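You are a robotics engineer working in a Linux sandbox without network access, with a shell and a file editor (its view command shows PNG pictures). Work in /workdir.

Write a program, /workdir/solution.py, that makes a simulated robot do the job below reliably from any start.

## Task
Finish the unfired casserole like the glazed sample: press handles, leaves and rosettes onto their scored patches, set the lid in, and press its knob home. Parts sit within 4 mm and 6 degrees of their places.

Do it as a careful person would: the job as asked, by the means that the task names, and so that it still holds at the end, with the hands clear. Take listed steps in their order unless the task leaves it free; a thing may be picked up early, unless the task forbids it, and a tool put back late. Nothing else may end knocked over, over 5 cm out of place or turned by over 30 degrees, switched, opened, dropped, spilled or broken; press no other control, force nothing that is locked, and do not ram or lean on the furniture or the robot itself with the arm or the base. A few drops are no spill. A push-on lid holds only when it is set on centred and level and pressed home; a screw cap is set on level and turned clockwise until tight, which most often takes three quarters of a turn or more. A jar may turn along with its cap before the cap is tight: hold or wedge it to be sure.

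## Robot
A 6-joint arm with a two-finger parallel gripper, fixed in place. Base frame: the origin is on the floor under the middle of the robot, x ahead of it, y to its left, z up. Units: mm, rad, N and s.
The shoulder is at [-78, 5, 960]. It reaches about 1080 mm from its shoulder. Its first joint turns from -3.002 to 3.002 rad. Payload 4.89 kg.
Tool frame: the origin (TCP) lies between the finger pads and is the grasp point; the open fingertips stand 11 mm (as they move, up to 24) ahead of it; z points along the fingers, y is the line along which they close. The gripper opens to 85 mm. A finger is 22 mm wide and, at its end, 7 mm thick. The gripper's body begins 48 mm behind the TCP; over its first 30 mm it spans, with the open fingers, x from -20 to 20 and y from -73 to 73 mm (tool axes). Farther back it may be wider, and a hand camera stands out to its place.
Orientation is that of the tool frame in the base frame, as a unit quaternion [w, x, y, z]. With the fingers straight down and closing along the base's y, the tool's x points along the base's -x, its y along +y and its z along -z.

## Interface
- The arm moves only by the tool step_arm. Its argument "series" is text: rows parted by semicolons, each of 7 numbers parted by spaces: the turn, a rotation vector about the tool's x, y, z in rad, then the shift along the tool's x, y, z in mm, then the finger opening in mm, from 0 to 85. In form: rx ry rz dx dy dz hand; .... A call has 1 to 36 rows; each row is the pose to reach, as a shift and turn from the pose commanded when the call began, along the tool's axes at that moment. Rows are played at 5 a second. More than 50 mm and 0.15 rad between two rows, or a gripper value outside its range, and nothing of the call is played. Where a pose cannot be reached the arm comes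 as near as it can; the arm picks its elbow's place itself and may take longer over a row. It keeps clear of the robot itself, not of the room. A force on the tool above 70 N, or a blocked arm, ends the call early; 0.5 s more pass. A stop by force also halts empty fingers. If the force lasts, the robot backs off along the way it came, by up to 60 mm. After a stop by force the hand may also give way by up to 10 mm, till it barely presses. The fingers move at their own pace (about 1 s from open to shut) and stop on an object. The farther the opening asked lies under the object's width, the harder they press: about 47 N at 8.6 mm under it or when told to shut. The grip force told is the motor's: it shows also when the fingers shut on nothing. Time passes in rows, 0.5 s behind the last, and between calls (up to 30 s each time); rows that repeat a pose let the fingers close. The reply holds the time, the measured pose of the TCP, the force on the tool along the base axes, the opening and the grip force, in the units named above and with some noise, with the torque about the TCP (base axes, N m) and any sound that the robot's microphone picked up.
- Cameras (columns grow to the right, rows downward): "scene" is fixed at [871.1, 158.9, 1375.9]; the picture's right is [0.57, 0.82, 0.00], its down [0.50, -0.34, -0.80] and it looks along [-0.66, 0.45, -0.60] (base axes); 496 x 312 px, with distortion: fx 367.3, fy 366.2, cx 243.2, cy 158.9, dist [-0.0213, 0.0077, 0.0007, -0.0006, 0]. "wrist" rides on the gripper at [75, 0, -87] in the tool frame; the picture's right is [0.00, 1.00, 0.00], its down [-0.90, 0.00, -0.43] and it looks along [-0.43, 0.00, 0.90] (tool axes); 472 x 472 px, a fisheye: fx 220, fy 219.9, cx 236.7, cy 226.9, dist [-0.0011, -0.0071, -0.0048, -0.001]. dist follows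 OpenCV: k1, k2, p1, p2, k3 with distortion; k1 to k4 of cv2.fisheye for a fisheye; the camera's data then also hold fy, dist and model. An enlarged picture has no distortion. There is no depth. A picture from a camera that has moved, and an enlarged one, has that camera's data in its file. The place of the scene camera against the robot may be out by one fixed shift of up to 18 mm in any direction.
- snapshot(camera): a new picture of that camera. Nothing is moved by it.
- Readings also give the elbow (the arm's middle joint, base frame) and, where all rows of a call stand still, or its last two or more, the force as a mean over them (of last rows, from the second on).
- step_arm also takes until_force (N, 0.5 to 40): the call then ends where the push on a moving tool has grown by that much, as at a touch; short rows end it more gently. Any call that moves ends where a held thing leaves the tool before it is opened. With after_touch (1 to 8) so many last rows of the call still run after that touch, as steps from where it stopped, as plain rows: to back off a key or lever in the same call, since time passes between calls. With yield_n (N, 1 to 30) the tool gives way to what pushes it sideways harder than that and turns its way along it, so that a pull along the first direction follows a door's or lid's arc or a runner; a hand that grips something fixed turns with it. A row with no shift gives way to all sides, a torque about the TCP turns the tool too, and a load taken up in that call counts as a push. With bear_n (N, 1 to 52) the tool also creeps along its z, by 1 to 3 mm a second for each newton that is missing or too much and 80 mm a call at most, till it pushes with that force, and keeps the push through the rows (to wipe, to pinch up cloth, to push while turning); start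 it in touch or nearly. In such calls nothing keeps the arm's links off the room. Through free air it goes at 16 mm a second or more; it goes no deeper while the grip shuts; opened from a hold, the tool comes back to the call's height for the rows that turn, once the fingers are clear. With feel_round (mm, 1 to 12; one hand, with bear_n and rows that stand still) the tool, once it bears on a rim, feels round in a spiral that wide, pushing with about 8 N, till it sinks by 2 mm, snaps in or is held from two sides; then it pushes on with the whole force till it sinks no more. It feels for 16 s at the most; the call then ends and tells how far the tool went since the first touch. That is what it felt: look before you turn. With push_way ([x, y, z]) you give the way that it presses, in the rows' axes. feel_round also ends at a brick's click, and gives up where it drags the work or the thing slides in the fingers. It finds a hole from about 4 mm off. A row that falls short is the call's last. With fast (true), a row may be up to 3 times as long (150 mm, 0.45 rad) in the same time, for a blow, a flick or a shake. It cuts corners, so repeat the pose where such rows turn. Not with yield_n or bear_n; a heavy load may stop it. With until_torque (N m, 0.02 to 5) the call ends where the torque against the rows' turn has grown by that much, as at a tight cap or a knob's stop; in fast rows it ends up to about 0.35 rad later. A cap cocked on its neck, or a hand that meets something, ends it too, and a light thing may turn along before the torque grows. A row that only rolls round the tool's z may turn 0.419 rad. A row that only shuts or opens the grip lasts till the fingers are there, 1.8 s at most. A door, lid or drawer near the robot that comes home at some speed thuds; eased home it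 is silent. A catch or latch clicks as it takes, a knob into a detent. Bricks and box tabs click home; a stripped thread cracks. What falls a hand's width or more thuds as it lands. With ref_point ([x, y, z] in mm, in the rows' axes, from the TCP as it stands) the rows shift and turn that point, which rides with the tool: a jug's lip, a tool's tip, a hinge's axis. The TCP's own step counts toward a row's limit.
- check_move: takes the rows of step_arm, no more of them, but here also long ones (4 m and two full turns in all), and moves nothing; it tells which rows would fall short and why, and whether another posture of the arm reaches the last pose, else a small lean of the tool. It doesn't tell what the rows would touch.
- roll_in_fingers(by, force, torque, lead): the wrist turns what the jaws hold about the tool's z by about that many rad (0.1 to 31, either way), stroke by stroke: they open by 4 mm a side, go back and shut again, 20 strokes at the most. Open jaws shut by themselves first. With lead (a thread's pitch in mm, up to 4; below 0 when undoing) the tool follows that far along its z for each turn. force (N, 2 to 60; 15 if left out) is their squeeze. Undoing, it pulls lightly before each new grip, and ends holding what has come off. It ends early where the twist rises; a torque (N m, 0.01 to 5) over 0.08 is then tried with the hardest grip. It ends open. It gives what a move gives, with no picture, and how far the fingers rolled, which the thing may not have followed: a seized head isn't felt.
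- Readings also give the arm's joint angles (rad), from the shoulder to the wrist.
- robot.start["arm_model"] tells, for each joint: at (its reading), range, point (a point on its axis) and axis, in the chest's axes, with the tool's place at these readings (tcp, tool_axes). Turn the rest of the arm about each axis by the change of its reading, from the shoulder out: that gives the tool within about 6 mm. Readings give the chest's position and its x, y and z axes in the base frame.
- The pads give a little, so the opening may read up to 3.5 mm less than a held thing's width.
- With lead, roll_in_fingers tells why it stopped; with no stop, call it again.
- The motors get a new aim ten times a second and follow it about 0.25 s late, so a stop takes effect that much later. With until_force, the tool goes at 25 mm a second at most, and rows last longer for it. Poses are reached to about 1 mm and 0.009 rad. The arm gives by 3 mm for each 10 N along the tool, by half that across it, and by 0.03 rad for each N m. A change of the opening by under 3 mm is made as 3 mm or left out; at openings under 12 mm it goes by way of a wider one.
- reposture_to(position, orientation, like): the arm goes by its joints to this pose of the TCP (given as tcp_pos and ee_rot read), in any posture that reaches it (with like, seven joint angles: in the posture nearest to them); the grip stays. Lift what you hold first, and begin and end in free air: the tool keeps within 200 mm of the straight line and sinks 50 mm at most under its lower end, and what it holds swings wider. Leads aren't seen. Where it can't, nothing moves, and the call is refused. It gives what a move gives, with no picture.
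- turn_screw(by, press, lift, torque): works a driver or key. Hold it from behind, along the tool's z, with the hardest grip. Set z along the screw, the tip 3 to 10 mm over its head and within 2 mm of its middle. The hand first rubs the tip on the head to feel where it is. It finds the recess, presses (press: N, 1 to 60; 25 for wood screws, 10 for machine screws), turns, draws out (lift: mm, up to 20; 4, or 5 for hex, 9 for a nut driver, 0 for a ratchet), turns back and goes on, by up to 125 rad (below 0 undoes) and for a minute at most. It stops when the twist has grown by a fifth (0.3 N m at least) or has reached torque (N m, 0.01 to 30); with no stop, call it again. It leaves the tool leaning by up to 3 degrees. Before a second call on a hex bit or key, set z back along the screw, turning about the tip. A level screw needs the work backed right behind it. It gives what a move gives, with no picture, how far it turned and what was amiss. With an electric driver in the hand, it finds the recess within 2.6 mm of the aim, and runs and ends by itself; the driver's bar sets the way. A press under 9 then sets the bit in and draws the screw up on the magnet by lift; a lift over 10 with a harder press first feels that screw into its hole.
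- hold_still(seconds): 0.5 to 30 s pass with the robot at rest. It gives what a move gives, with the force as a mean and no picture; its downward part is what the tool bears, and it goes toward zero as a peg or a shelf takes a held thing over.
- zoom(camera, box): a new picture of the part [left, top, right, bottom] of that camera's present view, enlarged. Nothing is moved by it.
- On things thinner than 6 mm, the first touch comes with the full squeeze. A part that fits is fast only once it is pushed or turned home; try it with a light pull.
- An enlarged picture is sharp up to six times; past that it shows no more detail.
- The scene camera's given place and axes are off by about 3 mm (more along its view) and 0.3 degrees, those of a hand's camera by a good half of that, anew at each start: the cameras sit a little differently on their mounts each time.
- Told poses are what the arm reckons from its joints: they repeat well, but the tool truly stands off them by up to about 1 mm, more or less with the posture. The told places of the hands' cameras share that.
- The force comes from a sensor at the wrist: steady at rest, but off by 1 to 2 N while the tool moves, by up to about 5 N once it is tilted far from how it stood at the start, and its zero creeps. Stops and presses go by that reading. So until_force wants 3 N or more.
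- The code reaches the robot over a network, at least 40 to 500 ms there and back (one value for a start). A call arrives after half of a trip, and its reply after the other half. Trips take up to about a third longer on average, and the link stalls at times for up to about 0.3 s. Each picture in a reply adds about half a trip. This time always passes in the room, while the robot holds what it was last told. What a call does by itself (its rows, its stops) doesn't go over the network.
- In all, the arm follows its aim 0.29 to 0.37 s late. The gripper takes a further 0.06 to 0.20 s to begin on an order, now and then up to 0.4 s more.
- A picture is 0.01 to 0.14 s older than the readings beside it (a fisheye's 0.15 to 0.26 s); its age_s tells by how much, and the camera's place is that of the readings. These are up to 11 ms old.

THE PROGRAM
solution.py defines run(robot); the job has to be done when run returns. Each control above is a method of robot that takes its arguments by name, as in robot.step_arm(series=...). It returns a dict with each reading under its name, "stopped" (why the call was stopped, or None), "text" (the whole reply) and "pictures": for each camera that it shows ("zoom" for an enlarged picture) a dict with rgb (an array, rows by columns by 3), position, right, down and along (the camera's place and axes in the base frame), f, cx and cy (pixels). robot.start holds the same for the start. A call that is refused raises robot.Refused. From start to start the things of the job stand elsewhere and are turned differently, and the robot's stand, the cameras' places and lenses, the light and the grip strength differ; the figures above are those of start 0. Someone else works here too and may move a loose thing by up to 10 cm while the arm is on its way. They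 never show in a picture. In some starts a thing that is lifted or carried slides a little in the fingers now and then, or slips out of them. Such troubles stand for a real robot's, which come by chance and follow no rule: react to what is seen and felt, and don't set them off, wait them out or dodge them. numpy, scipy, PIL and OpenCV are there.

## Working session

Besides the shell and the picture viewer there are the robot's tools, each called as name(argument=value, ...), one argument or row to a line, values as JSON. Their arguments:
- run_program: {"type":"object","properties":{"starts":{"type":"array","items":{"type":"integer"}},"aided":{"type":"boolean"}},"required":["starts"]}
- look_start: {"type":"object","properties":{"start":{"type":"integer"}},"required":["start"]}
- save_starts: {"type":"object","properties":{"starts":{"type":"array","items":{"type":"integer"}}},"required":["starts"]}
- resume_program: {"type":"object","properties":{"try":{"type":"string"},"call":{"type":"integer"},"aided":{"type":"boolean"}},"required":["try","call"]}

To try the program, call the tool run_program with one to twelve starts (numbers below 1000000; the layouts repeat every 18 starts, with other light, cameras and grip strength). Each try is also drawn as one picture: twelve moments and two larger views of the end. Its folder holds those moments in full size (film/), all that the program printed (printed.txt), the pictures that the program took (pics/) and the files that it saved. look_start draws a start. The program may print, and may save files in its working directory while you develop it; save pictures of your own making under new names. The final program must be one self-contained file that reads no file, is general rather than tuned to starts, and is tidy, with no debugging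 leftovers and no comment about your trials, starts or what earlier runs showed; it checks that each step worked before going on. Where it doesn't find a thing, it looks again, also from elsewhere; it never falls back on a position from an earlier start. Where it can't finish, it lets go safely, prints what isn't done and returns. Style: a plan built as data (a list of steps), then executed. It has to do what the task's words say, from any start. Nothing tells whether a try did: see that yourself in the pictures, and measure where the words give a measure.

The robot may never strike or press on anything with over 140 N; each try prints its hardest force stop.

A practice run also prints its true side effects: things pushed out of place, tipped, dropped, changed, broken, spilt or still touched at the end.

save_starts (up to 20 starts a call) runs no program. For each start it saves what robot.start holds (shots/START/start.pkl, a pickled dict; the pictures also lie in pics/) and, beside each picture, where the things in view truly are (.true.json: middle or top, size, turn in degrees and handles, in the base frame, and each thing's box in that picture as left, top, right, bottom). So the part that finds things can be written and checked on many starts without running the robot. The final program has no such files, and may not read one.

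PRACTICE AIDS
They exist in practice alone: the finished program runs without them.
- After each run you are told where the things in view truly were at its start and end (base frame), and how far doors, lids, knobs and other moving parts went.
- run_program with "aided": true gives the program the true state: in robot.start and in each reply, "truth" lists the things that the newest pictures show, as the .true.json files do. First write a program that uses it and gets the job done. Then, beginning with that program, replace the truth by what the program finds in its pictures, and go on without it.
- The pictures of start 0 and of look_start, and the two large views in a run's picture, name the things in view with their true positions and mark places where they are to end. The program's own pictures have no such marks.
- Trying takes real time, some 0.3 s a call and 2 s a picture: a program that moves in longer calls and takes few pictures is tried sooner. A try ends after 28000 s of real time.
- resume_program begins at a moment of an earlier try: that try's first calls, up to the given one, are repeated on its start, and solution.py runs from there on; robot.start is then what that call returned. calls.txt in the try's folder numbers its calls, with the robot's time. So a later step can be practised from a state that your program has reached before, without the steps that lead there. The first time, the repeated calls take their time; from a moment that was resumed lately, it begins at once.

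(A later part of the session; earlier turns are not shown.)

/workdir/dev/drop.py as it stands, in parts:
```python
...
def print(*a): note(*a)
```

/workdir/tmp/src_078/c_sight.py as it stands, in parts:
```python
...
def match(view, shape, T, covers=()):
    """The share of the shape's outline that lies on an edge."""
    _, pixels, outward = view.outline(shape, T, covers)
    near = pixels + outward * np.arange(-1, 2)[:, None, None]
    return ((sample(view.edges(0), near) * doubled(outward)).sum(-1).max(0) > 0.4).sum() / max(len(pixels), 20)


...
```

```bash
cd /workdir && sed -n 280,516p src/d_job.py
```

```text
        sure = len(views) > 1 and merit(thing) > 0.7 and self.sees(view, kind, thing, covers)
        return self.settled(kind, thing) if sure else None

    def settled(self, kind, thing):
        """The thing brought to rest on the bench, the bat or the slab, if it nearly does."""
        lift = min(BENCH + np.array([0, BAT_HEIGHT, SLAB.height]) - lowest(thing, kind.shape.points), key=abs)
        return moved(thing, lift * UP) if abs(lift) < 3 else thing

    def find(self, kind):
        """Look for a loose thing of this kind where it is likely to be, then all round the pot."""
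        foot, sides = self.pot[:3, 3], level(bearing(self.pot[:3, 0]) + rad([0, 60, -60, 120, -120]))
        looks = [(centre, UP) for centre in (*self.haunts[kind], *(foot + 220 * sides))]
        looks += [(foot + 100 * side, unit(side + UP)) for side in sides[:3]]
        for centre, side in looks:
            found = self.look_for(kind, centre, side)
            if found:
                return found
        raise Lost(f"no loose {kind.name} was found")

    def free_place(self):
        """The place on the slab that is farthest from the parts on it."""
        self.arm.travel(self.eye.stand(self.slab[:3, 3], 400), hand=85)
        view, grid = self.eye.zoom(self.slab[:3, 3], 170), disc(UP * 25, 150, 4)
        self.slab = fit([view], SLAB, self.slab, (5, 5, 0, 0, 0, 1.5), [(POT, self.pot)])
        paint = np.max([view.paint(kind.paint, self.bench) for kind in (HANDLES, LEAVES, ROSETTES)], axis=0)
        top, inner = (apply(self.slab, grid[(abs(grid[:, :2]) < half).all(1)]) for half in ((78, 113), (50, 75)))
        parts = top[sample(blur(paint, 2), view.project(top)) > 0.5]
        room = norm(inner[:, None] - parts, axis=2).min(1, initial=75)
        return inner[np.argmax(room - 0.05 * norm(inner - self.slab[:3, 3], axis=1))]

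    # ---- taking and carrying

    def solids(self, but=None):
        """The shapes and poses of the slab, the pot and what has been put on it, but for one step's thing."""
        trimmings = [(step.kind.shape, self.pot @ step.seat) for step in self.placed - {but}]
        return [(SLAB, self.slab), (POT, self.pot), *trimmings]

    def gaps(self, points):
        """How far each of these points keeps off the solids; the pot is given a wider berth."""
        return np.min([shape.distance(apply(inv(T), points)) - 1.5 * (shape is POT) for shape, T in self.solids()], 0)

    def room(self, tool, opening):
        """How far the hand keeps off the bench and the solids."""
        hand = apply(tool, hand_outline(opening))
        return min(hand[:, 2].min() - BENCH, self.gaps(hand).min())

    def handiest(self, T, count, hold, rise, opening=None):
        """T turned by a count-th of a turn or several, to where the arm holds it best and can lift it; or None."""
        options = sorted((T @ turn for turn in turns(count)), key=lambda P: P[:3, 0] @ self.arm.outward(P[:3, 3]))
        return next((P for P in options[:max(2, count // 2)]
                     if (opening is None or self.room(moved(P @ hold, UP), opening) > 3)
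                     and self.arm.reaches(P @ hold, P @ pose(UP * rise) @ hold)), None)

    def plan_hold(self, kind, thing, seat):
        """The hold with the least lean, and how the upright thing and its seat are turned for it; or None."""
        for lean in rad([0, 10, 15, 20, 25, 30, 35]):
            hold, is_round = kind.hold(lean), kind.folds == ROUND
            start = self.handiest(thing, kind.folds, hold, 145 if is_round else 60, kind.width + 14)
            end = self.handiest(seat, ROUND if is_round else 2, hold, 45)
            if start is not None and end is not None:
                return hold, start, end
        return None

    def take(self, kind, hold, thing):
        """Go down to an upright thing, looking at it twice on the way, and pinch it."""
        self.arm.travel(moved(thing @ hold, UP * 38), hand=kind.width + 14)
        for last in (False, True):
            view = self.eye.zoom(kind.middle(thing), kind.shape.radius + 15)
            seen = fit([view], kind.shape, thing, (2.5, 2.5, 0, 0, 0, 4 * (kind.folds < ROUND)))
            if not self.sees(view, kind, seen, least=0.5) or last and norm(offset(thing, seen)[:2]) > 2.5:
                raise Trouble(f"the {kind.name} is not where it was")
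            thing = seen
            if not last and self.arm.move(moved(thing @ hold, UP * 30), thing @ hold, step=5, touch=5):
                raise Trouble(f"the fingers met something beside the {kind.name}")
        self.held, self.way = kind, [self.arm.aim]
        self.grasp()
        note(kind.name, "at", thing[:3, 3], "lean", np.degrees(np.arccos(-hold[2, 2])), self.arm.width, self.arm.squeeze)  #D

    def pick(self, step):
        """Find the step's thing and take it. Gives the tool's pose in its frame, and its seat in the pot's frame."""
        kind = step.kind
        for _ in range(7):
            thing, upright = self.find(kind)
            plan = upright and self.plan_hold(kind, thing, self.pot @ step.seat)
            self.misses.append(thing[:3, 3])
            self.remember(thing[:3, 3])
            if plan:
                hold, start, end = plan
                self.take(kind, hold, start)
                self.misses.pop()
                return hold, inv(self.pot) @ end
            self.set_right(kind, thing)
        raise Trouble(f"the {kind.name} cannot be set upright")

    def remember(self, place):
        """Note a place at which to look first for what is sought."""
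        others = [haunt for haunt in self.haunts[self.sought] if norm((haunt - place)[:2]) > 30]
        self.haunts[self.sought] = [np.r_[place[:2], BENCH], *others]

    def grasp(self):
        self.arm.still(6, self.held.grip)
        self.check_hold()

    def holds(self):
        return self.arm.squeeze > 8 and self.arm.width > self.arm.hand + 1

    def check_hold(self):
        if not self.holds():
            raise Slipped(f"the {self.held.name} is not in the fingers")
        if abs(self.arm.width - self.held.width) > 2.5:
            raise Trouble(f"the {self.held.name} sits askew in the fingers")

    def carry(self, *goals):
        self.way += goals
        self.arm.move(*goals, step=22)
        self.check_hold()

    def headroom(self, place):
        """The height at which the held part clears what stands near this place."""
        shape = self.held.shape
        if (abs(apply(inv(self.slab), place)[:2]) < np.add((85, 120), shape.radius + 35)).all():
            return BENCH + 37 + (HANDLE.height if self.sought is HANDLES else shape.height)
        gaps = [norm((place - spot)[:2]) - kind.shape.radius for kind in (LIDS, KNOBS) for spot in self.haunts[kind]]
        return BENCH + (45 if min(gaps, default=0) < shape.radius + 45 else 16)

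    def round_the_pot(self, hold, end):
        """Poses of the tool that take the held part upright, low and round the pot's near side toward end."""
        arm, centre, start = self.arm, self.pot[:3, 3], self.arm.aim @ inv(hold)
        near = bearing(-arm.outward(centre))
        sides = [wrap(bearing(T[:3, 3] - centre) - near) for T in (start, end)]
        yaws = [wrap(bearing(T[:3, 0]) - bearing(-arm.outward(T[:3, 3]))) for T in (start, end)]
        radii = np.array([norm((T[:3, 3] - centre)[:2]) for T in (start, end)])
        route = [at_height(start, max(self.headroom(start[:3, 3]), start[2, 3] + 12)) @ hold]
        count = int(max(abs(sides[1] - sides[0]) / 0.12, abs(yaws[1] - yaws[0]) / 0.3)) + 2
        for side, yaw in zip(np.linspace(*sides, count)[1:], np.linspace(*yaws, count)[1:]):
            for radius in max(150, *(radii - 300 * abs(side - np.array(sides)))) + np.arange(0, 60, 6):
                place = centre + radius * level(near + side)
                tool = at_height(pose(place, UP * (bearing(-arm.outward(place)) + yaw)), self.headroom(place)) @ hold
                if self.room(tool, self.held.width) > 5:
                    break
            route.append(tool)
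        return route

    def leave(self, step=None):
        """Note that the fingers are about to let go, and of which step's thing on its seat."""
        self.held, self.way = None, []
        self.placed |= {step} - {None}

    def put_back(self):
        """Set what is held down where it was taken, and open the fingers."""
        arm, kind, way = self.arm, self.held, self.way
        self.leave()
        try:
            arm.still(6, kind.grip)
            if self.holds():
                nearest = np.argmin([norm(T[:3, 3] - arm.tool[:3, 3]) for T in way])
                arm.move(*way[nearest:0:-1], moved(way[0], 12 * UP), step=22)
                arm.move(moved(way[0], -10 * UP), step=2, touch=3)
        except Slipped:
            pass
        self.remember(apply(arm.tool, UP * fingertips(arm.width)))
        arm.still(4, kind.ease)

    def let_go(self):
        """Put down what is held, and lift the hand clear."""
        arm = self.arm
        try:
            if self.held:
                self.put_back()
            if arm.aim[2, 3] < BENCH + 200:
                arm.withdraw(-45 * arm.aim[:3, 2])
            arm.move(arm.above(arm.aim))
        except (Trouble, self.robot.Refused) as trouble:
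            print(f"letting go: {trouble}")

    # ---- things that have fallen

    def grips(self, kind, thing):
        """The ways to pinch a thing as it lies: a cost, the tool's pose, and the width."""
        for (middle, way, width, slip), sign, degrees in product(PINCHES[kind], (1, -1), LEANS):
            way = sign * thing[:3, :3] @ way
            if abs(way[2]) > 0.8:
                continue
            jaws = frame(apply(thing, middle), way, -UP) @ frame((0, 0, 0), *level(rad([degrees, degrees + 90])))
            failures = sum(norm((T - jaws)[:3, 3]) < 45 and abs(T[:3, 1] @ way) > 0.85 for T in self.failed)
            if failures > 1 or lean_of(jaws) > lean_limit(jaws[2, :3]) + 1:
                continue
            cost = 60 * failures + lean_of(jaws) / 3 - 10 * jaws[:3, 2] @ self.arm.outward(jaws[:3, 3])
            for aside, depth in PADS:
                tool = jaws @ pose((aside, 0, depth - fingertips(width)))
                if kind.shape.distance(apply(inv(thing) @ tool, hand_outline(width + 7))).min() > 0.5:
                    room = min(self.room(T, width + 7) for T in (tool, *way_out(tool)))
                    if room > 0.2:
                        yield cost + slip / depth - 4 * min(room, 3), tool, width

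    def release(self, kind, held, width):
        """A cost, and the tool's pose that sets a thing, held at this pose in it, most nearly upright on the origin."""
        lean = rad(min(lean_of(held), lean_limit(held[:3, 2])))
        tool = inv(frame(kind.middle(held), np.sin(lean) * level(bearing(held[:3, 2])) - np.cos(lean) * UP, (1, 0, 0)))
        foot, finger = lowest(tool @ held, kind.shape.points), lowest(tool, hand_outline(width))
        tip, drop = 180 - lean_of(tool @ held), max(foot - finger, 0)
        cost = np.interp(tip, (0, kind.topple, kind.topple + 10, 100, 180), (0, 25, 80, 120, 200))
        return cost + drop + lean_of(tool) / 3, moved(tool, (drop - foot) * UP)

    def plan_regrasp(self, kind, thing, place):
        """The tool's poses that take a thing from where it lies to the most upright rest at place, and the width."""
        arm, outward = self.arm, self.arm.outward(place)
        plans = [(cost + more, start, down, width) for cost, start, width in self.grips(kind, thing)
                 for more, down in [self.release(kind, inv(start) @ thing, width)]]
        for _, start, down, width in sorted(plans, key=lambda plan: plan[0]):
            if not arm.reaches(start, *way_out(start)[-2:], spare=5):
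                continue
            top = (inv(start) @ thing)[:3, 2]
            ends = (moved(turn @ down, place) for turn in turns(12))
            for end in sorted(ends, key=lambda T: T[:3, :3] @ (10 * top + (1, 0, -5)) @ outward):
                if (end[:3, 2] @ outward > -0.2 and self.room(moved(end, 4 * UP), width + 10) > 3
                        and arm.reaches(end, way_out(end)[-1], spare=5)):
                    note("   regrasp", len(plans), _, "lean", np.sign(start[2, 0]) * lean_of(start), np.sign(end[2, 0]) * lean_of(end), "w", width, "tip", 180 - lean_of(end @ inv(start) @ thing), "room", self.room(start, width + 7))  #D
                    return start, end, width
        return None

    def plan_nudge(self, kind, thing):
        """The tool's poses through which the shut fingers push a thing toward the open."""
        points, middle = apply(thing, kind.shape.points[::10]), kind.middle(thing)
        away, hand = level(bearing(middle - self.pot[:3, 3])), hand_outline(0)

        def cramp(way):
            end = np.r_[middle[:2], BENCH + 4] + 50 * way
            return 2 * max(norm(end - self.pot[:3, 3]), 165) - self.gaps([end])[0]

        ways = [way for way in level(rad(np.arange(0, 360, 12)))
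                if min(self.gaps(points + 3 * UP + way * gone).min() for gone in range(10, 60, 10)) > -4]
        stances = list(product((0, 6, -6, 12, -12), (2.5, 5, 11), (0, 0.3, 0.6, 0.95), turns(8)))
        for way, (aside, height, lean, turn) in product(sorted(ways, key=cramp), stances):
            tool = frame(middle + aside * np.cross(UP, way), -UP - lean * away, away) @ turn @ pose(-fingertips(0) * UP)
            tool = moved(tool, (points[:, 2].min() + height - lowest(tool, hand)) * UP)
            if self.room(tool, 0) < 0.5:
```

```bash
cd /workdir && cat src/a_base.py src/b_shapes.py
```

```text
"""Finish the unfired casserole: press on handles, leaves and rosettes, set the lid in, press its knob home.

Lengths are in mm, angles in rad unless said otherwise, and poses are 4 x 4 matrices in the base frame.
"""
from contextlib import suppress
from dataclasses import dataclass, replace
from itertools import islice, product

import cv2
import numpy as np
from scipy import ndimage
from scipy.spatial.transform import Rotation

# ---------------------------------------------------------------- geometry

UP = np.array([0.0, 0.0, 1.0])
inv = np.linalg.inv
norm = np.linalg.norm
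rad = np.radians


def unit(v):
    v = np.asarray(v, float)
    return v / norm(v, axis=-1, keepdims=True)


def level(angle):
    """Level unit vector(s) with this bearing."""
    return np.stack([np.cos(angle), np.sin(angle), np.zeros_like(angle, float)], -1)


def bearing(v):
    return np.arctan2(v[1], v[0])


def wrap(angle, period=2 * np.pi):
    return (angle + period / 2) % period - period / 2


def pose(place=(0, 0, 0), turn=(0, 0, 0)):
    T = np.eye(4)
    T[:3, :3], T[:3, 3] = Rotation.from_rotvec(turn).as_matrix(), place
    return T


def frame(place, z, x):
    """The pose at place with this z axis, and its x axis as near to x as can be."""
    z = unit(z)
    y = unit(np.cross(z, x))
    T = pose(place)
    T[:3, :3] = np.column_stack([np.cross(y, z), y, z])
    return T


def moved(T, shift):
    return pose(shift) @ T


def at_height(T, z):
    return moved(T, UP * (z - T[2, 3]))


def apply(T, points):
    return np.asarray(points) @ T[:3, :3].T + T[:3, 3]


def lowest(T, points):
    return apply(T, points)[:, 2].min()


def turn_of(T):
    return Rotation.from_matrix(T[:3, :3]).as_rotvec()


# ---------------------------------------------------------------- arm

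BENCH = 740
CLEAR_HEIGHT = BENCH + 315


class Trouble(Exception):
    """A step did not work out; it may be tried again."""


class Slipped(Trouble):
    """The held thing has left the fingers."""


class OutOfReach(Trouble):
    """The arm cannot get to a pose."""


class Lost(Trouble):
    """A thing is nowhere to be seen."""


class Arm:
    """Moves the tool through poses, and knows which poses it can reach."""

    def __init__(self, robot):
        self.robot = robot
        start, model = robot.start, robot.start["arm_model"]
        chest = pose(start["chest position"])
        chest[:3, :3] = np.transpose(start["chest axes"])
        self.joints = [i for i, axis in enumerate(model["axis"]) if norm(axis) > 0.5]
        self.zero = np.array(model["at"])[self.joints]
        self.limits = np.array(model["range"])[self.joints]
        self.points = apply(chest, model["point"])[self.joints]
        self.axes = unit(np.array(model["axis"])[self.joints] @ chest[:3, :3].T)
        self.home = chest @ frame(model["tcp"], model["tool_axes"][2], model["tool_axes"][0])
        self.read(start)
        self.aim, self.hand, self.rest = self.tool, 85.0, self.force

    def read(self, reply):
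        w, x, y, z = reply["ee_rot"]
        self.tool = pose(reply["tcp_pos"], Rotation.from_quat([x, y, z, w]).as_rotvec())
        self.angles = np.array(reply["joint angles"])[self.joints]
        self.force = np.array(reply.get("mean force", reply["force"]))
        self.width, self.squeeze = reply["grip_width"], reply["finger_force"]

    def outward(self, place):
        """The level direction from the robot to a place."""
        return level(bearing(place - self.points[0]))

    def forward(self, angles):
        """The tool's pose at these joint angles, and its Jacobian."""
        T, axes, points = np.eye(4), [], []
        for axis, point, angle in zip(self.axes, self.points, angles - self.zero):
            axes.append(T[:3, :3] @ axis)
            points.append(apply(T, point))
            T = T @ pose(point, axis * angle) @ pose(-point)
        T = T @ self.home
        return T, np.hstack([np.cross(axes, T[:3, 3] - points), 300 * np.array(axes)]).T

    def solve(self, goal, spare=0.02):
        """Joint angles for a pose in the arm's present posture, with some roll of the wrist to spare; or None."""
        angles = self.angles.copy()
        for _ in range(50):
            T, jacobian = self.forward(angles)
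            error = np.r_[goal[:3, 3] - T[:3, 3], 300 * turn_of(goal @ inv(T))]
            if norm(error) < 0.3:
                angles[-1] = wrap(angles[-1])
                return angles if abs(angles[-1]) < self.limits[-1, 1] - spare else None
            step = np.linalg.solve(jacobian.T @ jacobian + 25 * np.eye(6), jacobian.T @ error)
            angles += step / max(1, abs(step).max() / 0.35)
            angles[:-1] = np.clip(angles[:-1], *self.limits[:-1].T)
        return None

    def reaches(self, *goals, spare=15):
        """Whether all these poses can be reached, with some reach to spare."""
        return all(self.solve(moved(T, self.outward(T[:3, 3]) * extra), 0.3) is not None
                   for T in goals for extra in (spare, 0))

    def play(self, poses, hand=None, **options):
        """One step_arm call through these poses, with one opening or one for each; gives its reply."""
        openings = np.broadcast_to(self.hand if hand is None else hand, len(poses))
        steps = [inv(self.aim) @ T for T in poses]
        rows = (" ".join(f"{v:.4f}" for v in (*turn_of(S), *S[:3, 3], opening)) for S, opening in zip(steps, openings))
        reply = self.robot.step_arm(series=";".join(rows), **options)
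        self.read(reply)
        self.aim, self.hand = self.tool if reply["stopped"] or "bear_n" in options else poses[-1], openings[-1]
        if "left the tool" in (reply["stopped"] or ""):
            raise Slipped("it slipped out of the fingers")
        return reply

    def still(self, rows=4, hand=None, **options):
        return self.play([self.aim] * rows, hand, **options)

    def path(self, goals, step):
        """Rows along straight lines through the goals; wide turns go the way that the joints allow."""
        rows, last, angles = [], self.aim, self.angles
        for goal in goals:
            turn = turn_of(inv(last) @ goal)
            count = int(np.ceil(max(norm(goal[:3, 3] - last[:3, 3]) / step, norm(turn) / 0.12, 1)))
            ends = self.solve(goal)
            if ends is None and count > 4:
                raise OutOfReach("a pose is out of reach")
            ends = angles if ends is None else ends
            by_joints = abs(ends - angles).max() > 0.4
            if by_joints:
                count = max(count, int(np.ceil(abs(ends - angles).sum() / 0.1)))
            for share in np.arange(1, count) / count:
                T = self.forward(angles + (ends - angles) * share)[0] if by_joints else last @ pose(turn=turn * share)
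                T[:3, 3] = last[:3, 3] + (goal[:3, 3] - last[:3, 3]) * share
                rows.append(T)
            rows.append(goal)
            last, angles = goal, ends
        return rows

    def move(self, *goals, hand=None, step=40, touch=None):
        """Go through the goals. With touch (N) it stops at a contact, and tells whether there was one."""
        rows = self.path(goals, step) + [goals[-1]]
        options = {"until_force": touch} if touch else {}
        for first in range(0, len(rows), 36):
            stopped = self.play(rows[first:first + 36], hand, **options)["stopped"]
            if stopped and touch:
                return True
            if stopped:
                raise Trouble(f"the arm was stopped: {stopped}")
        miss = self.tool[:3, 3] - self.aim[:3, 3]
        if norm(miss) > 6:
            self.aim = self.tool
            raise OutOfReach("the arm fell short")
        self.aim = moved(self.aim, miss / 2)
        return False

    def travel(self, goal, hand=None):
        """Go to a pose by way of a height that clears everything on the bench."""
        self.move(self.above(self.aim), self.above(goal), goal, hand=hand)

    def above(self, T):
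        """A pose over T at the travelling height, drawn in toward the robot as far as its reach demands."""
        raised = at_height(T, max(T[2, 3], CLEAR_HEIGHT))
        options = (moved(raised, -pull * self.outward(T[:3, 3])) for pull in range(0, 200, 20))
        return next((option for option in options if self.reaches(option, spare=5)), T)

    def withdraw(self, shift, hand=None, step=15):
        """Take the opened fingers off a thing, which may be told as the thing leaving them."""
        goal = moved(self.aim, shift)
        with suppress(OutOfReach):
            try:
                self.move(goal, hand=hand, step=step)
            except Slipped:
                self.move(goal, step=step)

    def feel(self, way, depth, force, step):
        """Go this way, by depth at most, till the tool bears lightly on something; gives the pose of the touch."""
        self.still(3)
        self.rest, goal = self.force, moved(self.aim, way * depth)
        while self.move(goal, step=step, touch=force):
            touch = self.aim
            self.play([moved(touch, way)] * 3)
            if self.push(way) > 1:
                return touch
            if (goal - self.aim)[:3, 3] @ way < 0:
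                break
        raise Trouble("it met nothing where it was to touch")

    def push(self, way):
        """How much harder the tool pushes this way than before it last felt for something."""
        return (self.rest - self.force) @ way

    def bear(self, way, force):
        """Creep on from a touch, by a few mm at most, till the tool pushes with this force."""
        for _ in range(6):
            if self.push(way) < force:
                self.play([moved(self.aim, way / 2)] * 3)


# ---------------------------------------------------------------- shapes


class Shape:
    """A solid given by its signed distance function. Its origin is the middle of its foot."""

    def __init__(self, distance, radius, height, shell=1.5, tries=300000):
        self.distance, self.radius, self.height = distance, radius, height
        low, high = np.array([-radius, -radius, 0]) - shell, np.array([radius, radius, height]) + shell
        cloud = np.random.default_rng(0).uniform(low, high, (tries, 3))
        cloud = cloud[abs(distance(cloud) - 0.6 * shell) < 0.4 * shell]
        for _ in range(2):
            slope = np.stack([distance(cloud + d) - distance(cloud - d) for d in 0.1 * np.eye(3)], -1) / 0.2
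            self.normals = unit(slope + 1e-9)
            self.points = cloud - self.normals * (distance(cloud) / (norm(slope, axis=1) + 1e-9))[:, None]
            cloud = self.points + self.normals * shell / 2

    def hides(self, points, eye):
        """Which points lie behind the solid, seen from eye."""
        rays = unit(eye - points)
        middle = ((UP * self.height / 2 - points) * rays).sum(1, keepdims=True)
        first = np.maximum(middle - self.radius, 0)
        steps = first + np.linspace(0.1, 1, 24) ** 1.5 * np.maximum(middle + self.radius - first, 0)
        return self.distance(points[:, None] + rays[:, None] * steps[..., None]).min(1) < -0.3

    def grazed(self, eye):
        """Points where the line of sight grazes the solid, the truest first, and their outward directions."""
        slant = abs(np.einsum("ij,ij->i", self.normals, unit(self.points - eye)))
        chosen = np.flatnonzero(slant < 0.1)
        chosen = chosen[np.argsort(slant[chosen])]
        return self.points[chosen], self.normals[chosen]

    def outline(self, eye, spacing):
        """The grazed points that can be seen from eye, thinned out to this spacing."""
        points, normals = self.grazed(eye)
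        cells = np.floor(unit(points - eye) * norm(eye) / spacing) @ (1, 1e4, 1e8)
        chosen = np.unique(cells, return_index=True)[1]
        chosen = chosen[~self.hides(points[chosen], eye)]
        return points[chosen], normals[chosen]

    def resting(self, degrees):
        """Its pose on a level top when it is tipped sideways by so much, with its top toward x."""
        T = pose(turn=(0, rad(degrees), 0)) @ pose(-UP * self.height / 2, UP * np.pi / 2)
        return moved(T, -UP * apply(T, self.points)[:, 2].min())


def turned(profile, swell=lambda angle: 1):
    """Distance function of a profile (radius, height) swept round z; swell scales the radius by the bearing."""
    corners = np.array(profile, float)
    corners = np.vstack([corners, corners[::-1] * (-1, 1)])
    r, z = np.arange(0, corners[:, 0].max() + 8, 0.25), np.arange(-8, corners[:, 1].max() + 8, 0.25)
    grid = np.stack(np.meshgrid(r, z, indexing="ij"), -1)
    table, inside = np.full(grid.shape[:2], np.inf), np.zeros(grid.shape[:2], bool)
    for a, b in zip(corners, np.roll(corners, 1, 0)):
        share = np.clip((grid - a) @ (b - a) / ((b - a) @ (b - a)), 0, 1)
        table = np.minimum(table, norm(grid - a - share[..., None] * (b - a), axis=-1))
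        if a[1] != b[1]:
            crossing = a[0] + (z - a[1]) * (b[0] - a[0]) / (b[1] - a[1])
            inside ^= ((a[1] > z) != (b[1] > z)) & (r[:, None] < crossing)
    table[inside] *= -1

    def distance(p):
        radius = np.hypot(p[..., 0], p[..., 1]) / swell(np.arctan2(p[..., 1], p[..., 0]))
        beyond = np.hypot(np.maximum(radius - r[-1], 0), p[..., 2] - np.clip(p[..., 2], z[0], z[-1]))
        return ndimage.map_coordinates(table, [4 * radius, 4 * (p[..., 2] - z[0])], order=1, mode="nearest") + beyond
    return distance


HANDLE_FOOT = turned([(8.1, 0), (8, 1.5), (5.8, 9.5)])


def handle_distance(p):
    x, y, z = abs(p[..., 0]), p[..., 1], p[..., 2] - 3.5
    arch = np.sqrt((np.hypot(x, np.maximum(z, 0)) - 21.2) ** 2 + y ** 2 + np.minimum(z, 0) ** 2) - 5.8
    return np.minimum(np.maximum(arch, -p[..., 2]), HANDLE_FOOT(np.stack([x - 21.2, y, p[..., 2]], -1)))


def leaf_swell(angle):
    across = 10.2 * abs(np.sin(angle))
    return (np.hypot(across, 15.55) - across) / 8.4


def rosette_swell(angle):
    return 0.92 + 0.08 * np.cos(8 * angle)


def slab_distance(p):
    beyond = abs(p - UP * 12.5) - (83, 118, 10.5)
    return norm(np.maximum(beyond, 0), axis=-1) + np.minimum(beyond.max(-1), 0) - 2


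# A patch on the pot's shoulder; and for each patch its bearing in degrees, its half length and its half width.
SEAT = frame((87.3, 0, 93.3), (np.sin(rad(46)), 0, np.cos(rad(46))), (0, 1, 0))
PATCHES = {90: (33.4, 12), -90: (33.4, 12), 54: (17.6, 9.8), -54: (17.6, 9.8), 18: (13.5, 13.5), -18: (13.5, 13.5)}


def seat_on(pot, degrees):
    """The pose of a scored patch: z stands out of the pot's shoulder, x runs round the pot."""
    return pot @ pose(turn=UP * rad(degrees)) @ SEAT


class Pot(Shape):
    """The casserole on its bat. Its x axis points between the two round patches."""

    def __init__(self):
        profile = [(108, 0), (110.2, 2.3), (110.2, 8.2), (68, 8.2), (80, 21), (87.4, 31), (94.3, 43), (99.4, 57),
                   (100.3, 65), (99.3, 76), (97.5, 80), (86.3, 92.3), (76, 102), (72, 112), (74, 117.6), (77.1, 118.9),
                   (78.4, 122), (77.1, 125.1), (74, 126.4), (71, 126.2), (69.2, 124), (68.7, 115.5), (59.8, 115),
                   (60, 110), (90, 75), (92, 55), (62, 15)]
        super().__init__(turned(profile), 110, 126, shell=3, tries=1200000)
        ring = level(np.linspace(0, 2 * np.pi, 120, endpoint=False))
        self.patches = [(seat_on(np.eye(4), degrees), ring * (a, b, 0) - 0.9 * UP, unit(ring * (b, a, 0)))
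                        for degrees, (a, b) in PATCHES.items()]

    def grazed(self, eye):
        curves = [(apply(seat, points), normals @ seat[:3, :3].T) for seat, points, normals in self.patches
                  if unit(eye - seat[:3, 3]) @ seat[:3, 2] > 0.3]
        return tuple(map(np.vstack, zip(*curves, super().grazed(eye))))


HANDLE = Shape(handle_distance, 30, 31, tries=600000)
LEAF = Shape(turned([(7.4, 0), (8.4, 1.4), (8.4, 5.9), (7.5, 8.3)], leaf_swell), 17, 8.3, tries=100000)
ROSETTE = Shape(turned([(12.5, 0), (12.5, 5.8), (11.1, 7.6)], rosette_swell), 13, 8, tries=100000)
LID = Shape(turned([(66.5, 0), (66.5, 5.2), (50, 13), (30, 20), (8, 23), (8, 33), (6.5, 35)]),
            67, 35, shell=2.5, tries=600000)
KNOB = Shape(turned([(13, 0), (10.8, 2.9), (8.8, 9), (11.8, 12.7), (19.2, 17), (18.9, 23.2), (17.3, 25.6), (8, 28)]),
             20, 28, tries=150000)
SLAB = Shape(slab_distance, 150, 25, shell=3)
POT = Pot()
POT_HULL = Shape(turned([(110, 0), (110, 8), (99, 76), (78, 125)]), 110, 126, shell=4, tries=100000)

# Lines that show on a leaf and a rosette that lie face up, and in the mouth of a pot that has no lid.
VEIN = np.linspace((-10, 0, 8.3), (10, 0, 8.3), 40)
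BOSS = 4.2 * level(np.linspace(0, 2 * np.pi, 40)) + 7.6 * UP
GALLERY = 60 * level(np.linspace(0, 2 * np.pi, 120)) + 115 * UP


def fingertips(opening):
    """How far the fingertips stand ahead of the TCP."""
    return np.interp(opening, (0, 25, 40, 60, 85), (24.3, 24.2, 23, 19.5, 11))


def hand_outline(opening):
    """Points round the gripper, its camera and the wrist in the tool's frame, with a little to spare."""
    backs = np.r_[0:24:4, 24:115:8]
    half_x = np.interp(backs, (32, 44, 105), (11, 20, 23))
    half_y = np.interp(backs, (0, 44, 100, 125), (opening / 2 + 7, opening / 2 + 33, 70, 44))
    inner_y = np.interp(backs, (50, 70), (opening / 2, 20))
    body = [np.column_stack([x * half_x, y, fingertips(opening) - backs])
            for x in (-1, 0, 1) for y in (-half_y, -inner_y, inner_y, half_y)]
    wrist = [54 * level(rad(np.arange(0, 360, 20))) - back * UP for back in range(92, 280, 20)]
    return np.vstack([*body, *wrist, *product((61, 81, 101), (-20, 0, 20), (-120, -80))])
```

```bash
cd /workdir && cat src/c_sight.py; cat build.sh dev/tail.py; cat tmp/gap.py; cat tmp/judge.py
```

```text
# ---------------------------------------------------------------- sight


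def sample(image, pixels):
    """Image values at an array (..., 2) of pixel places; zero outside."""
    count = pixels.size // 2
    places = np.zeros((count // 1024 + 1, 1024, 2), np.float32)
    places.reshape(-1, 2)[:count] = pixels.reshape(-1, 2)
    values = cv2.remap(image, places, None, cv2.INTER_LINEAR).reshape(-1, *image.shape[2:])
    return values[:count].reshape(*pixels.shape[:-1], *image.shape[2:])


def blur(image, sigma):
    return cv2.GaussianBlur(image, (0, 0), sigma) if sigma else image


class View:
    """A picture of the hand camera, with the camera's pose and the hand's state."""

    def __init__(self, picture, tool, opening, mount):
        self.picture, self.tool, self.opening = picture, tool, opening
        self.camera = pose(picture["position"] + tool[:3, :3] @ mount)
        self.camera[:3, :3] = np.column_stack([picture["right"], picture["down"], picture["along"]])
        self.eye = self.camera[:3, 3]
        red, green, blue = np.log(np.moveaxis(picture["rgb"].astype(np.float32), -1, 0) + 12)
        self.colour = np.dstack([green, red - green, green - blue])
        self.fields = {}

    def project(self, points):
        p, c = self.picture, (points - self.eye) @ self.camera[:3, :3]
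        side = np.hypot(c[..., 0], c[..., 1]) + 1e-9
        if p.get("model") == "fisheye":
            angle = np.arctan2(side, c[..., 2])
            scale = angle * np.polyval([*p["dist"][::-1], 1], angle ** 2) / side
        else:
            scale = 1 / np.maximum(c[..., 2], 1e-3)
        return c[..., :2] * scale[..., None] * (p["f"], p.get("fy", p["f"])) + (p["cx"], p["cy"])

    def shows(self, points):
        """Which points are in the picture and not behind the gripper."""
        pixels, (rows, columns) = self.project(points), self.colour.shape[:2]
        inside = ((pixels > 4) & (pixels < (columns - 5, rows - 5))).all(-1)
        inside &= unit(points - self.eye) @ self.camera[:3, 2] > 0.45
        eye, ends = apply(inv(self.tool), self.eye), apply(inv(self.tool), points)
        for x in np.linspace(-12, 12, 5):
            share = (eye[0] - x) / np.maximum(eye[0] - ends[..., 0], 1e-3)
            side = abs(eye[1] + share * (ends[..., 1] - eye[1])) - self.opening / 2
            back = fingertips(self.opening) + 1 - (eye[2] + share * (ends[..., 2] - eye[2]))
            inside &= (share > 1) | (back < 0) | ((back < 55) & ((side < -1) | (side > 10 + 0.7 * back)))
        return inside

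    def edges(self, sigma):
        """The field of edges, evened in strength, as the cosine and sine of twice their direction."""
        if not self.fields:
            colour = blur(self.colour * np.float32((1, 2, 1.5)), 1.0)
            dy, dx = np.gradient(colour, axis=(0, 1))
            xx, yy, xy = (dx * dx).sum(-1), (dy * dy).sum(-1), (dx * dy).sum(-1)
            self.fields[0] = np.dstack([xx - yy, 2 * xy]) / (2 * blur(xx + yy, 3) + 0.012 ** 2)[..., None]
        if sigma not in self.fields:
            self.fields[sigma] = blur(self.fields[0], sigma)
        return self.fields[sigma]

    def paint(self, name, bench, shaded=False):
        """How well each pixel has the colour of this name, from 0 to 1, given the colour of the bench."""
        light, red, yellow = np.moveaxis(self.colour - np.float32(bench), -1, 0)
        grey = ramp(yellow, 0.25, 0.12) * ramp(abs(red), 0.22, 0.12)
        return {"clay": ramp(yellow, 0.08, 0.28) * ramp(red, -0.06, 0.03) * ramp(red, 0.42, 0.3),
                "green": ramp(red, -0.06, -0.22),
                "white": grey if shaded else grey * ramp(light, -0.45, 0.3),
                "slate": grey * ramp(light, -0.25, -0.55) * ramp(light, -1.8, -1.3)}[name]

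    def grain(self, place):
        """The size of a pixel at a place, in mm."""
        return norm(place - self.eye) / self.picture["f"]

    def outline(self, shape, T, covers=()):
        """The outline of a shape at pose T as seen here: points (shape's frame), pixels, outward directions."""
        eye = apply(inv(T), self.eye)
        points, normals = shape.outline(eye, 5 * self.grain(T[:3, 3]))
        seen = self.shows(apply(T, points))
        for other, place in covers:
            seen &= ~other.hides(apply(inv(place) @ T, points), apply(inv(place), self.eye))
        points, normals = points[seen], normals[seen]
        pixels = self.project(apply(T, points))
        along = self.project(apply(T, points + 0.1 * np.cross(normals, unit(points - eye)))) - pixels
        outward = self.project(apply(T, points + 0.1 * normals)) - pixels
        across = unit(along[:, ::-1] * (1, -1) + 1e-12)
        return points, pixels, across * np.sign((across * outward).sum(1))[:, None]


def ramp(values, low, high):
    return np.clip((values - low) / (high - low), 0, 1)


def disc(centre, radius, step):
    """A level grid of places round centre."""
    marks = np.arange(-radius, radius + step / 2, step)
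    grid = np.stack(np.meshgrid(marks, marks, [0]), -1).reshape(-1, 3)
    return centre + grid[norm(grid, axis=1) <= radius]


def search(view, shape, paint, stances, places, least=0.2):
    """Scores and poses (a stance at a place) where the paint fills the shape's outline and ends there, best first."""
    middles = places + apply(stances[0], UP * shape.height / 2)
    reach = int(shape.radius / view.grain(places.mean(0))) | 1
    places = places[view.shows(middles) & (sample(cv2.blur(paint, (reach, reach)), view.project(middles)) > 0.12)]
    tiles = np.floor(5 * unit(places - view.eye)) @ (1, 1e2, 1e4)
    scores = np.zeros((len(stances), len(places)))
    for tile in np.unique(tiles):
        here = places[tiles == tile]
        margin = max(1.5, shape.radius / 20, 1.3 * view.grain(here[0]))
        for row, stance in zip(scores, stances):
            points, normals = shape.outline(apply(inv(stance), view.eye - here.mean(0)), shape.radius / 5)
            inner, outer = (sample(paint, view.project(here[:, None] + apply(stance, points + normals * side)))
                            for side in (-margin, margin))
            row[tiles == tile] = (inner - outer).mean(1)
    best, scores, found = scores.argmax(0), scores.max(0), []
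    while scores.max(initial=0) > least and len(found) < 5:
        i = scores.argmax()
        found.append((scores[i], moved(stances[best[i]], places[i])))
        scores[norm(places - places[i], axis=1) < max(13, shape.radius / 3)] = 0
    return found


def bench_colour(view, centre):
    """The commonest colour among the lighter and greyer places round centre."""
    places = disc(centre, 330, 8)
    colours = sample(view.colour, view.project(places[view.shows(places)]))
    colours = colours[colours[:, 0] > np.percentile(colours[:, 0], 35)]
    tint = colours[:, 1] + colours[:, 2]
    colour = np.median(colours[tint < np.percentile(tint, 25) + 0.12], 0)
    for _ in range(3):
        colour = np.median(colours[norm((colours - colour) * (1, 3, 2), axis=1) < 0.25], 0)
    return colour


def doubled(directions):
    x, y = directions.T
    return np.float32(np.column_stack([x * x - y * y, 2 * x * y]))


def fit(views, shape, guess, spread, covers=(), axes=None):
    """The pose near guess that best lays the shape's outline on the edges in the views.

    spread tells how far the guess may be out, along (mm) and about (degrees) the axes, which default to its own.
    """
    rng, scale = np.random.default_rng(0), np.r_[spread[:3], rad(spread[3:])]
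    axes, freedoms = guess if axes is None else axes, np.diag(scale)[scale > 0]

    def placed(change):
        return axes @ pose(*np.split(change @ freedoms, 2)) @ inv(axes) @ guess

    def scorer(view, start, sigma):
        points, pixels, outward = view.outline(shape, placed(start), covers)
        slopes = [100 * (view.project(apply(placed(start + d), points)) - pixels) for d in 0.01 * np.eye(len(start))]
        return lambda changes: np.tensordot(
            sample(view.edges(sigma), pixels + np.tensordot(changes - start, slopes, 1)), doubled(outward))

    best, scatter, count = np.zeros(len(freedoms)), np.eye(len(freedoms)), 2000
    for sigma in (5, 2.5, 1.2, 0):
        scorers = [scorer(view, best, sigma) for view in views]
        for _ in range(3):
            changes = np.vstack([best, rng.multivariate_normal(best, scatter, count)])
            scores = sum(score(changes) for score in scorers)
            elite = changes[np.argsort(0.01 * max(scores.max(), 1) * (changes ** 2).sum(1) - scores)[:20]]
            best, count = elite[0], 300
            scatter = 0.25 * scatter + (elite - best).T @ (elite - best) / len(elite)
    return placed(best)


def match(view, shape, T, covers=()):
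    """The share of the shape's outline that lies on an edge."""
    _, pixels, outward = view.outline(shape, T, covers)
    near = pixels + outward * np.arange(-1, 2)[:, None, None]
    return ((sample(view.edges(0), near) * doubled(outward)).sum(-1).max(0) > 0.4).sum() / max(len(pixels), 20)


def filled(view, shape, T, paint, covers=()):
    """How well the paint fills the shape's outline."""
    _, pixels, outward = view.outline(shape, T, covers)
    return sample(paint, pixels - outward * 2.5 / view.grain(T[:3, 3])).sum() / max(len(pixels), 20)


def marked(view, T, line):
    """Whether a line on the thing at pose T is seen."""
    pixels = view.project(apply(T, line))
    along, shifts = unit(np.gradient(pixels, axis=0)), disc(np.zeros(3), 1.2, 0.2)[:, None, :2] / view.grain(T[:3, 3])
    view.picture.setdefault("log", {})["mark"] = -(sample(view.edges(1.2), pixels + shifts) * doubled(along)).sum(-1).mean(1).min()  #D
    return (sample(view.edges(1.2), pixels + shifts) * doubled(along)).sum(-1).mean(1).min() < -0.22


def fit_in_gap(view, shape, guess, covers):
    """The pose, shifted level from guess, at which the shape stands out best from the dark gap round it."""
    points, _, outward = view.outline(shape, guess, covers)
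    shifts, step = disc(np.zeros(3), 4, 0.2), outward * 0.6 / view.grain(guess[:3, 3])
    pixels, light = view.project(apply(guess, points) + shifts[:, None]), blur(view.colour[..., 0], 1)
    return moved(guess, shifts[(sample(light, pixels - step) - sample(light, pixels + step)).sum(1).argmax()])


def facing(view, pot, spots):
    """The pot, turned so that its scored patches and these spots (a paint and a place on it) lie as in the view."""
    rings = np.array([apply(seat, ring) for seat, ring, _ in POT.patches])

    def misfit(T):
        pixels = view.project(apply(T, rings))
        along = unit(np.roll(pixels, 1, 1) - np.roll(pixels, -1, 1)).reshape(-1, 2)
        painted = sum(sample(paint, view.project(apply(T, place))) for paint, place in spots)
        return (sample(view.edges(1.2), pixels.reshape(-1, 2)) * doubled(along)).sum() - 60 * painted
    return min((pot @ pose(turn=UP * angle) for angle in rad(np.arange(360))), key=misfit)


class Eye:
    """Takes pictures with the hand camera. mount is how far the camera truly sits from its told place."""

    def __init__(self, robot, arm):
        self.robot, self.arm, self.mount = robot, arm, np.zeros(3)
        self.first = self.view(robot.start["pictures"]["wrist"])

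    def view(self, picture):
        LOG.append(dict(picture, tool=self.arm.tool, w=self.arm.width, mount=self.mount, fits=[], tag=tag()))  #D
        picture["log"] = LOG[-1]  #D
        return View(picture, self.arm.tool, self.arm.width, self.mount)

    def whole(self):
        return self.view(self.robot.snapshot(camera="wrist")["pictures"]["wrist"])

    def zoom(self, place, radius):
        """An enlarged picture of what lies within radius of a place."""
        first = self.first
        place = apply(first.tool @ inv(self.arm.tool), place)
        half = np.clip(np.arctan(radius / norm(place - first.eye)) * first.picture["f"], 40, 200)
        middle = np.clip(first.project(place), half, np.array(first.colour.shape[1::-1]) - half)
        box = np.r_[middle - half, middle + half].astype(int).tolist()
        return self.view(self.robot.zoom(camera="wrist", box=box)["pictures"]["zoom"])

    def stand(self, place, distance, side=UP, x=None):
        """A pose of the tool from which a place is seen from this side, or from as near to it as the arm reaches."""
        outward, offset = self.arm.outward(place), apply(inv(self.first.tool), self.first.eye)
        for lean in np.arange(0, 1, 0.15):
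            back = unit(side - lean * outward)
            T = frame(place + back * distance, -back, -outward if x is None else x) @ pose(-offset)
            if self.arm.reaches(T):
                return T
        raise OutOfReach("a place to look from is out of reach")
#!/bin/bash
# build.sh dev | final
cd /workdir
if [ "$1" = final ]; then cat src/a_base.py src/b_shapes.py src/c_sight.py src/d_job.py | grep -v '#D$' > solution.py
else cat src/a_base.py src/b_shapes.py src/c_sight.py src/d_job.py dev/tail.py > solution.py; fi
python -c "import ast;ast.parse(open('solution.py').read())" && wc -l solution.py


import pickle, sys, traceback
LOG = []; NOTES = []; CALLS = [0]
_print = print
def print(*a):
    note(*a); _print(NOTES[-1])
def tag():
    f = sys._getframe(2); names = []
    while f and len(names) < 2:
        if f.f_code.co_name not in ('zoom', 'whole', '<listcomp>'): names.append(f.f_code.co_name)
        f = f.f_back
    return ' '.join(names)
def note(*a):
    def f(x):
        if isinstance(x, str): return x
        x = np.asarray(x, float)
        return ','.join(f'{v:.2f}' if isinstance(a, tuple) and abs(x).max() <= 1 and x.min() >= 0 else f'{v:.1f}' for v in x.ravel())
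    NOTES.append(' '.join(map(f, a)) + f' #{len(LOG) - 1} c{CALLS[0]}')
_fit = fit
SHAPES = {id(v): k for k, v in list(globals().items()) if isinstance(v, Shape)}
def fit(views, shape, guess, spread, covers=(), axes=None):
    T = _fit(views, shape, guess, spread, covers, axes)
    for view in views: view.picture['log']['fits'].append((SHAPES[id(shape)], T, guess, [(SHAPES[id(s)], P) for s, P in covers]))
    return T
_run = run
def run(robot):
    class Counted:
        def __getattr__(self, k):
            v = getattr(robot, k)
            if k in ('start', 'Refused'): return v
            def call(**kw):
                CALLS[0] += 1; r = v(**kw)
                heard = [l for l in r['text'].split('\n') if 'heard' in l]
                if heard: note('     ', *heard)
                return r
            return call
    try: _run(Counted())
    except Exception: print(traceback.format_exc()[-900:])
    finally: dump()
def dump():
    out = [dict(l, rgb=cv2.imencode('.jpg', l['rgb'], [cv2.IMWRITE_JPEG_QUALITY, 97, cv2.IMWRITE_JPEG_SAMPLING_FACTOR, cv2.IMWRITE_JPEG_SAMPLING_FACTOR_444])[1]) for l in LOG]
    pickle.dump(out, open('log.pkl', 'wb')); open('notes.txt', 'w').write('\n'.join(NOTES) + '\n')
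import sys,pickle,glob,re
exec(open('/workdir/src/a_base.py').read())
np.set_printoptions(precision=1,suppress=True,linewidth=200)
SEAT = frame((87.3, 0, 93.3), (np.sin(rad(46)), 0, np.cos(rad(46))), (0, 1, 0))
rows=[]
for d in sorted(sum((glob.glob(f'runs/{r}_*') for r in sys.argv[1].split(',')),[])):
    L=pickle.load(open(d+'/log.pkl','rb')); kind=None; n=0
    for l in open(d+'/notes.txt'):
        m=re.match(r'(handle|leaf|rosette) at',l)
        if m: kind=m[1]; n=0
        if 'force' in l: force=float(l.split()[1])
        if 'eased' in l:
            n+=1
            i=int(re.search(r'#(\d+)',l)[1]); a,b=L[i-2],L[i]
            pa,pb=a['fits'][0][1],b['fits'][0][1]; Pa,Pb=a['fits'][1][1],b['fits'][1][1]
            nrm=pa[:3,2]; dh=unit(nrm*nrm[2]-UP); h=25 if kind=='handle' else 2.5
            rows.append((d[5:],kind,n,force,float(l.split('gap')[1].split()[0]),a['w'],b['w'],(b['tool']-a['tool'])[:3,3]@dh,(b['tool']-a['tool'])[:3,3]@nrm,(apply(pb,UP*h)-apply(pa,UP*h))@dh,(Pb-Pa)[:3,3]@dh))
for k in ('handle','leaf','rosette'):
    R=[r for r in rows if r[1]==k]; print(k,len(R),'first tries',sum(r[2]==1 for r in R),'gap<0.8',sum(r[4]<0.8 for r in R),'tool shift',np.percentile([r[7] for r in R],[0,10,50,90,100]))
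    for r in R:
        if r[4]<1.2: print('  ',r[0],r[2],'F,gap,w0,w1,tool_dh,tool_n,part_dh,pot_dh',np.array(r[3:]))
print('---')
for k in ('handle','leaf','rosette'):
    R=np.array([r[3:] for r in rows if r[1]==k]); ok=(R[:,1]>0.8)|(R[:,6]<1)
    print(k,[(lo,f'{ok[m].sum()}/{m.sum()}') for lo in (2,3,3.5,4,4.5,5,5.5) for m in [(R[:,0]>=lo)&(R[:,0]<{2:3,5.5:20}.get(lo,lo+.5))]])
# judge.py: lines "start: x y z yaw ..." for 2 handles, 2 leaves, 2 rosettes, lid, knob, pot
import sys,numpy as np
for line in sys.stdin:
    if not line.strip(): continue
    s,rest=line.split(':'); v=np.array(rest.replace(',',' ').split(),float).reshape(9,4); pot=v[8]; d=[];a=[]
    for i,(r,z,deg,per) in enumerate([(98.3,40.7,90,180)]*2+[(90.3,33.1,54,180)]*2+[(90.3,33.1,18,45)]*2):
        best=min(((np.linalg.norm(v[i,:3]-pot[:3]-(r*np.cos(b),r*np.sin(b),z)),b) for b in np.radians(pot[3]-90+np.array([deg,-deg]))))
        d.append(best[0]); a.append(abs((v[i,3]-np.degrees(best[1])-90+per/2)%per-per/2))
    d+=[np.linalg.norm(v[6,:3]-pot[:3]-(0,0,70)),np.linalg.norm(v[7,:3]-v[6,:3]-(0,0,20))]
    print(s,'worst %.1f mm %.0f deg'%(max(d),max(a)),'OK' if max(d)<4 and max(a)<6 else 'BAD')
```

```bash
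cd /workdir && grep -n "" runs/087_start64/notes.txt | sed -n 28,60p; python - <<'E'
import glob,re,numpy as np
for k in ('handle','leaf','rosette'):
    G=[];Y=[]
    for d in sorted(glob.glob('runs/07[89]_*')+glob.glob('runs/087_*')):
        kind=None
        for l in open(d+'/notes.txt'):
            m=re.match(r'(handle|leaf|rosette) at',l)
            if m: kind=m[1]
            if 'eased' in l and kind==k: G.append(float(l.split('gap')[1].split()[0]))
    print(k,len(G),np.sort(G).round(1).tolist())
E
```

```text
28:   eased 0.4,0.8,-0.2,0.3 gap 2.8 #49 c125
29:   check 0.40,0.16,0.00,0.74 0.97,1.00 #51 c131
30:   found rosette 434.7,465.1,765.0 -4.2 #53 c134
31:rosette at 434.0,463.5,765.0 lean 0.00 24.0 18.9 #55 c139
32:   touch 0.1,0.2,-0.2,-0.8 proud 2.6 #58 c148
33:   force 5.1 #58 c148
34:   eased 0.1,0.1,-0.2,-0.2 gap 2.3 #60 c152
35:   check 0.7,0.0,-0.0,0.2 0.87,0.82 #62 c159
36:   found rosette 486.2,404.3,765.0 -4.4 #64 c162
37:rosette at 486.3,403.0,765.0 lean 0.00 24.0 16.8 #66 c167
38:   touch -0.1,1.0,0.2,-0.5 proud 1.4 #69 c176
39:   force 4.1 #69 c176
40:   eased -0.2,1.0,-0.1,0.0 gap 3.2 #71 c180
41:   check 0.3,-3.4,0.0,-0.4 0.95,0.99 #73 c186
42:   check 0.9,-0.1,-1.3,0.5 0.77,1.00 #75 c189
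43:   check -0.8,-0.7,-2.1,-1.2 0.72,1.00 #77 c193
44:   check 0.1,-0.1,-0.0,-0.5 0.98,1.00 #79 c197
45:   check 0.6,0.4,0.0,1.2 1.00,1.00 #81 c200
46:   check 0.4,0.3,-0.0,0.1 0.90,0.82 #83 c203
47:   check 0.3,-3.4,-0.0,-0.4 0.90,0.97 #85 c206
48:   found lid 302.2,936.2,740.0 0.00 #87 c209
49:lid at 302.1,936.1,740.0 lean 20.0 15.6 38.6 #89 c214
50:   in hand 0.0,0.3,1.0,-0.0,0.2 #90 c216
51:   touch 0.1,-0.1,0.6 #91 c221
52:   check -0.6,-0.1,0.0,0.0 0.94,0.99 #93 c226
53:   found knob 144.1,749.7,740.0 0.00 #95 c230
54:knob at 144.2,748.7,740.0 lean 0.00 37.6 38.2 #97 c235
55:   in hand -0.4,-0.0,0.4,-0.0,0.8 #98 c237
56:   lid 0.00,0.00 #100 c239
57:   touch 0.2,-0.2,1.8 #100 c243
58:      heard: snap #100 c251
59:   snap 32.2 #100 c251
60:   check -0.5,0.9,0.0,0.0 0.90,1.00 #102 c257
handle 86 [-0.9, -0.6, -0.5, -0.3, -0.2, -0.2, -0.1, 0.0, 0.0, 0.1, 0.2, 0.5, 0.5, 0.5, 0.6, 0.6, 0.7, 0.9, 0.9, 1.0, 1.0, 1.0, 1.0, 1.2, 1.2, 1.2, 1.2, 1.3, 1.4, 1.4, 1.4, 1.5, 1.5, 1.5, 1.6, 1.6, 1.7, 1.7, 1.7, 1.7, 1.7, 1.7, 1.7, 1.7, 1.8, 1.8, 1.8, 1.8, 1.8, 1.8, 1.8, 1.8, 1.9, 1.9, 1.9, 1.9, 1.9, 2.0, 2.0, 2.0, 2.1, 2.2, 2.2, 2.2, 2.2, 2.2, 2.2, 2.2, 2.2, 2.2, 2.3, 2.3, 2.3, 2.3, 2.4, 2.4, 2.4, 2.4, 2.5, 2.5, 2.6, 2.6, 2.6, 2.7, 2.8, 2.8]
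leaf 83 [-0.4, -0.2, -0.1, -0.1, -0.0, -0.0, 0.1, 0.1, 0.1, 0.2, 0.2, 0.2, 0.3, 0.3, 0.4, 0.5, 0.6, 1.4, 1.5, 1.8, 1.8, 1.8, 1.8, 1.8, 1.9, 1.9, 1.9, 1.9, 2.0, 2.0, 2.0, 2.0, 2.0, 2.0, 2.0, 2.0, 2.1, 2.1, 2.1, 2.1, 2.1, 2.2, 2.2, 2.2, 2.2, 2.3, 2.3, 2.3, 2.3, 2.3, 2.4, 2.4, 2.4, 2.4, 2.5, 2.5, 2.5, 2.6, 2.6, 2.6, 2.6, 2.7, 2.7, 2.7, 2.7, 2.7, 2.7, 2.7, 2.8, 2.8, 2.8, 2.8, 2.8, 2.8, 2.8, 2.8, 2.9, 2.9, 2.9, 2.9, 3.0, 3.1, 3.1]
rosette 75 [-0.4, -0.2, -0.2, -0.0, 0.2, 0.2, 0.3, 0.3, 0.4, 1.3, 1.3, 1.3, 1.5, 1.5, 1.5, 1.6, 1.6, 1.6, 1.7, 1.7, 1.8, 1.8, 1.8, 1.9, 1.9, 1.9, 1.9, 1.9, 1.9, 1.9, 1.9, 1.9, 2.0, 2.0, 2.0, 2.0, 2.1, 2.1, 2.1, 2.1, 2.1, 2.1, 2.2, 2.2, 2.2, 2.2, 2.2, 2.2, 2.3, 2.3, 2.3, 2.3, 2.3, 2.3, 2.3, 2.4, 2.4, 2.4, 2.4, 2.4, 2.4, 2.5, 2.5, 2.5, 2.6, 2.6, 2.6, 2.6, 2.6, 2.6, 2.7, 2.7, 2.7, 2.8, 3.2]
```

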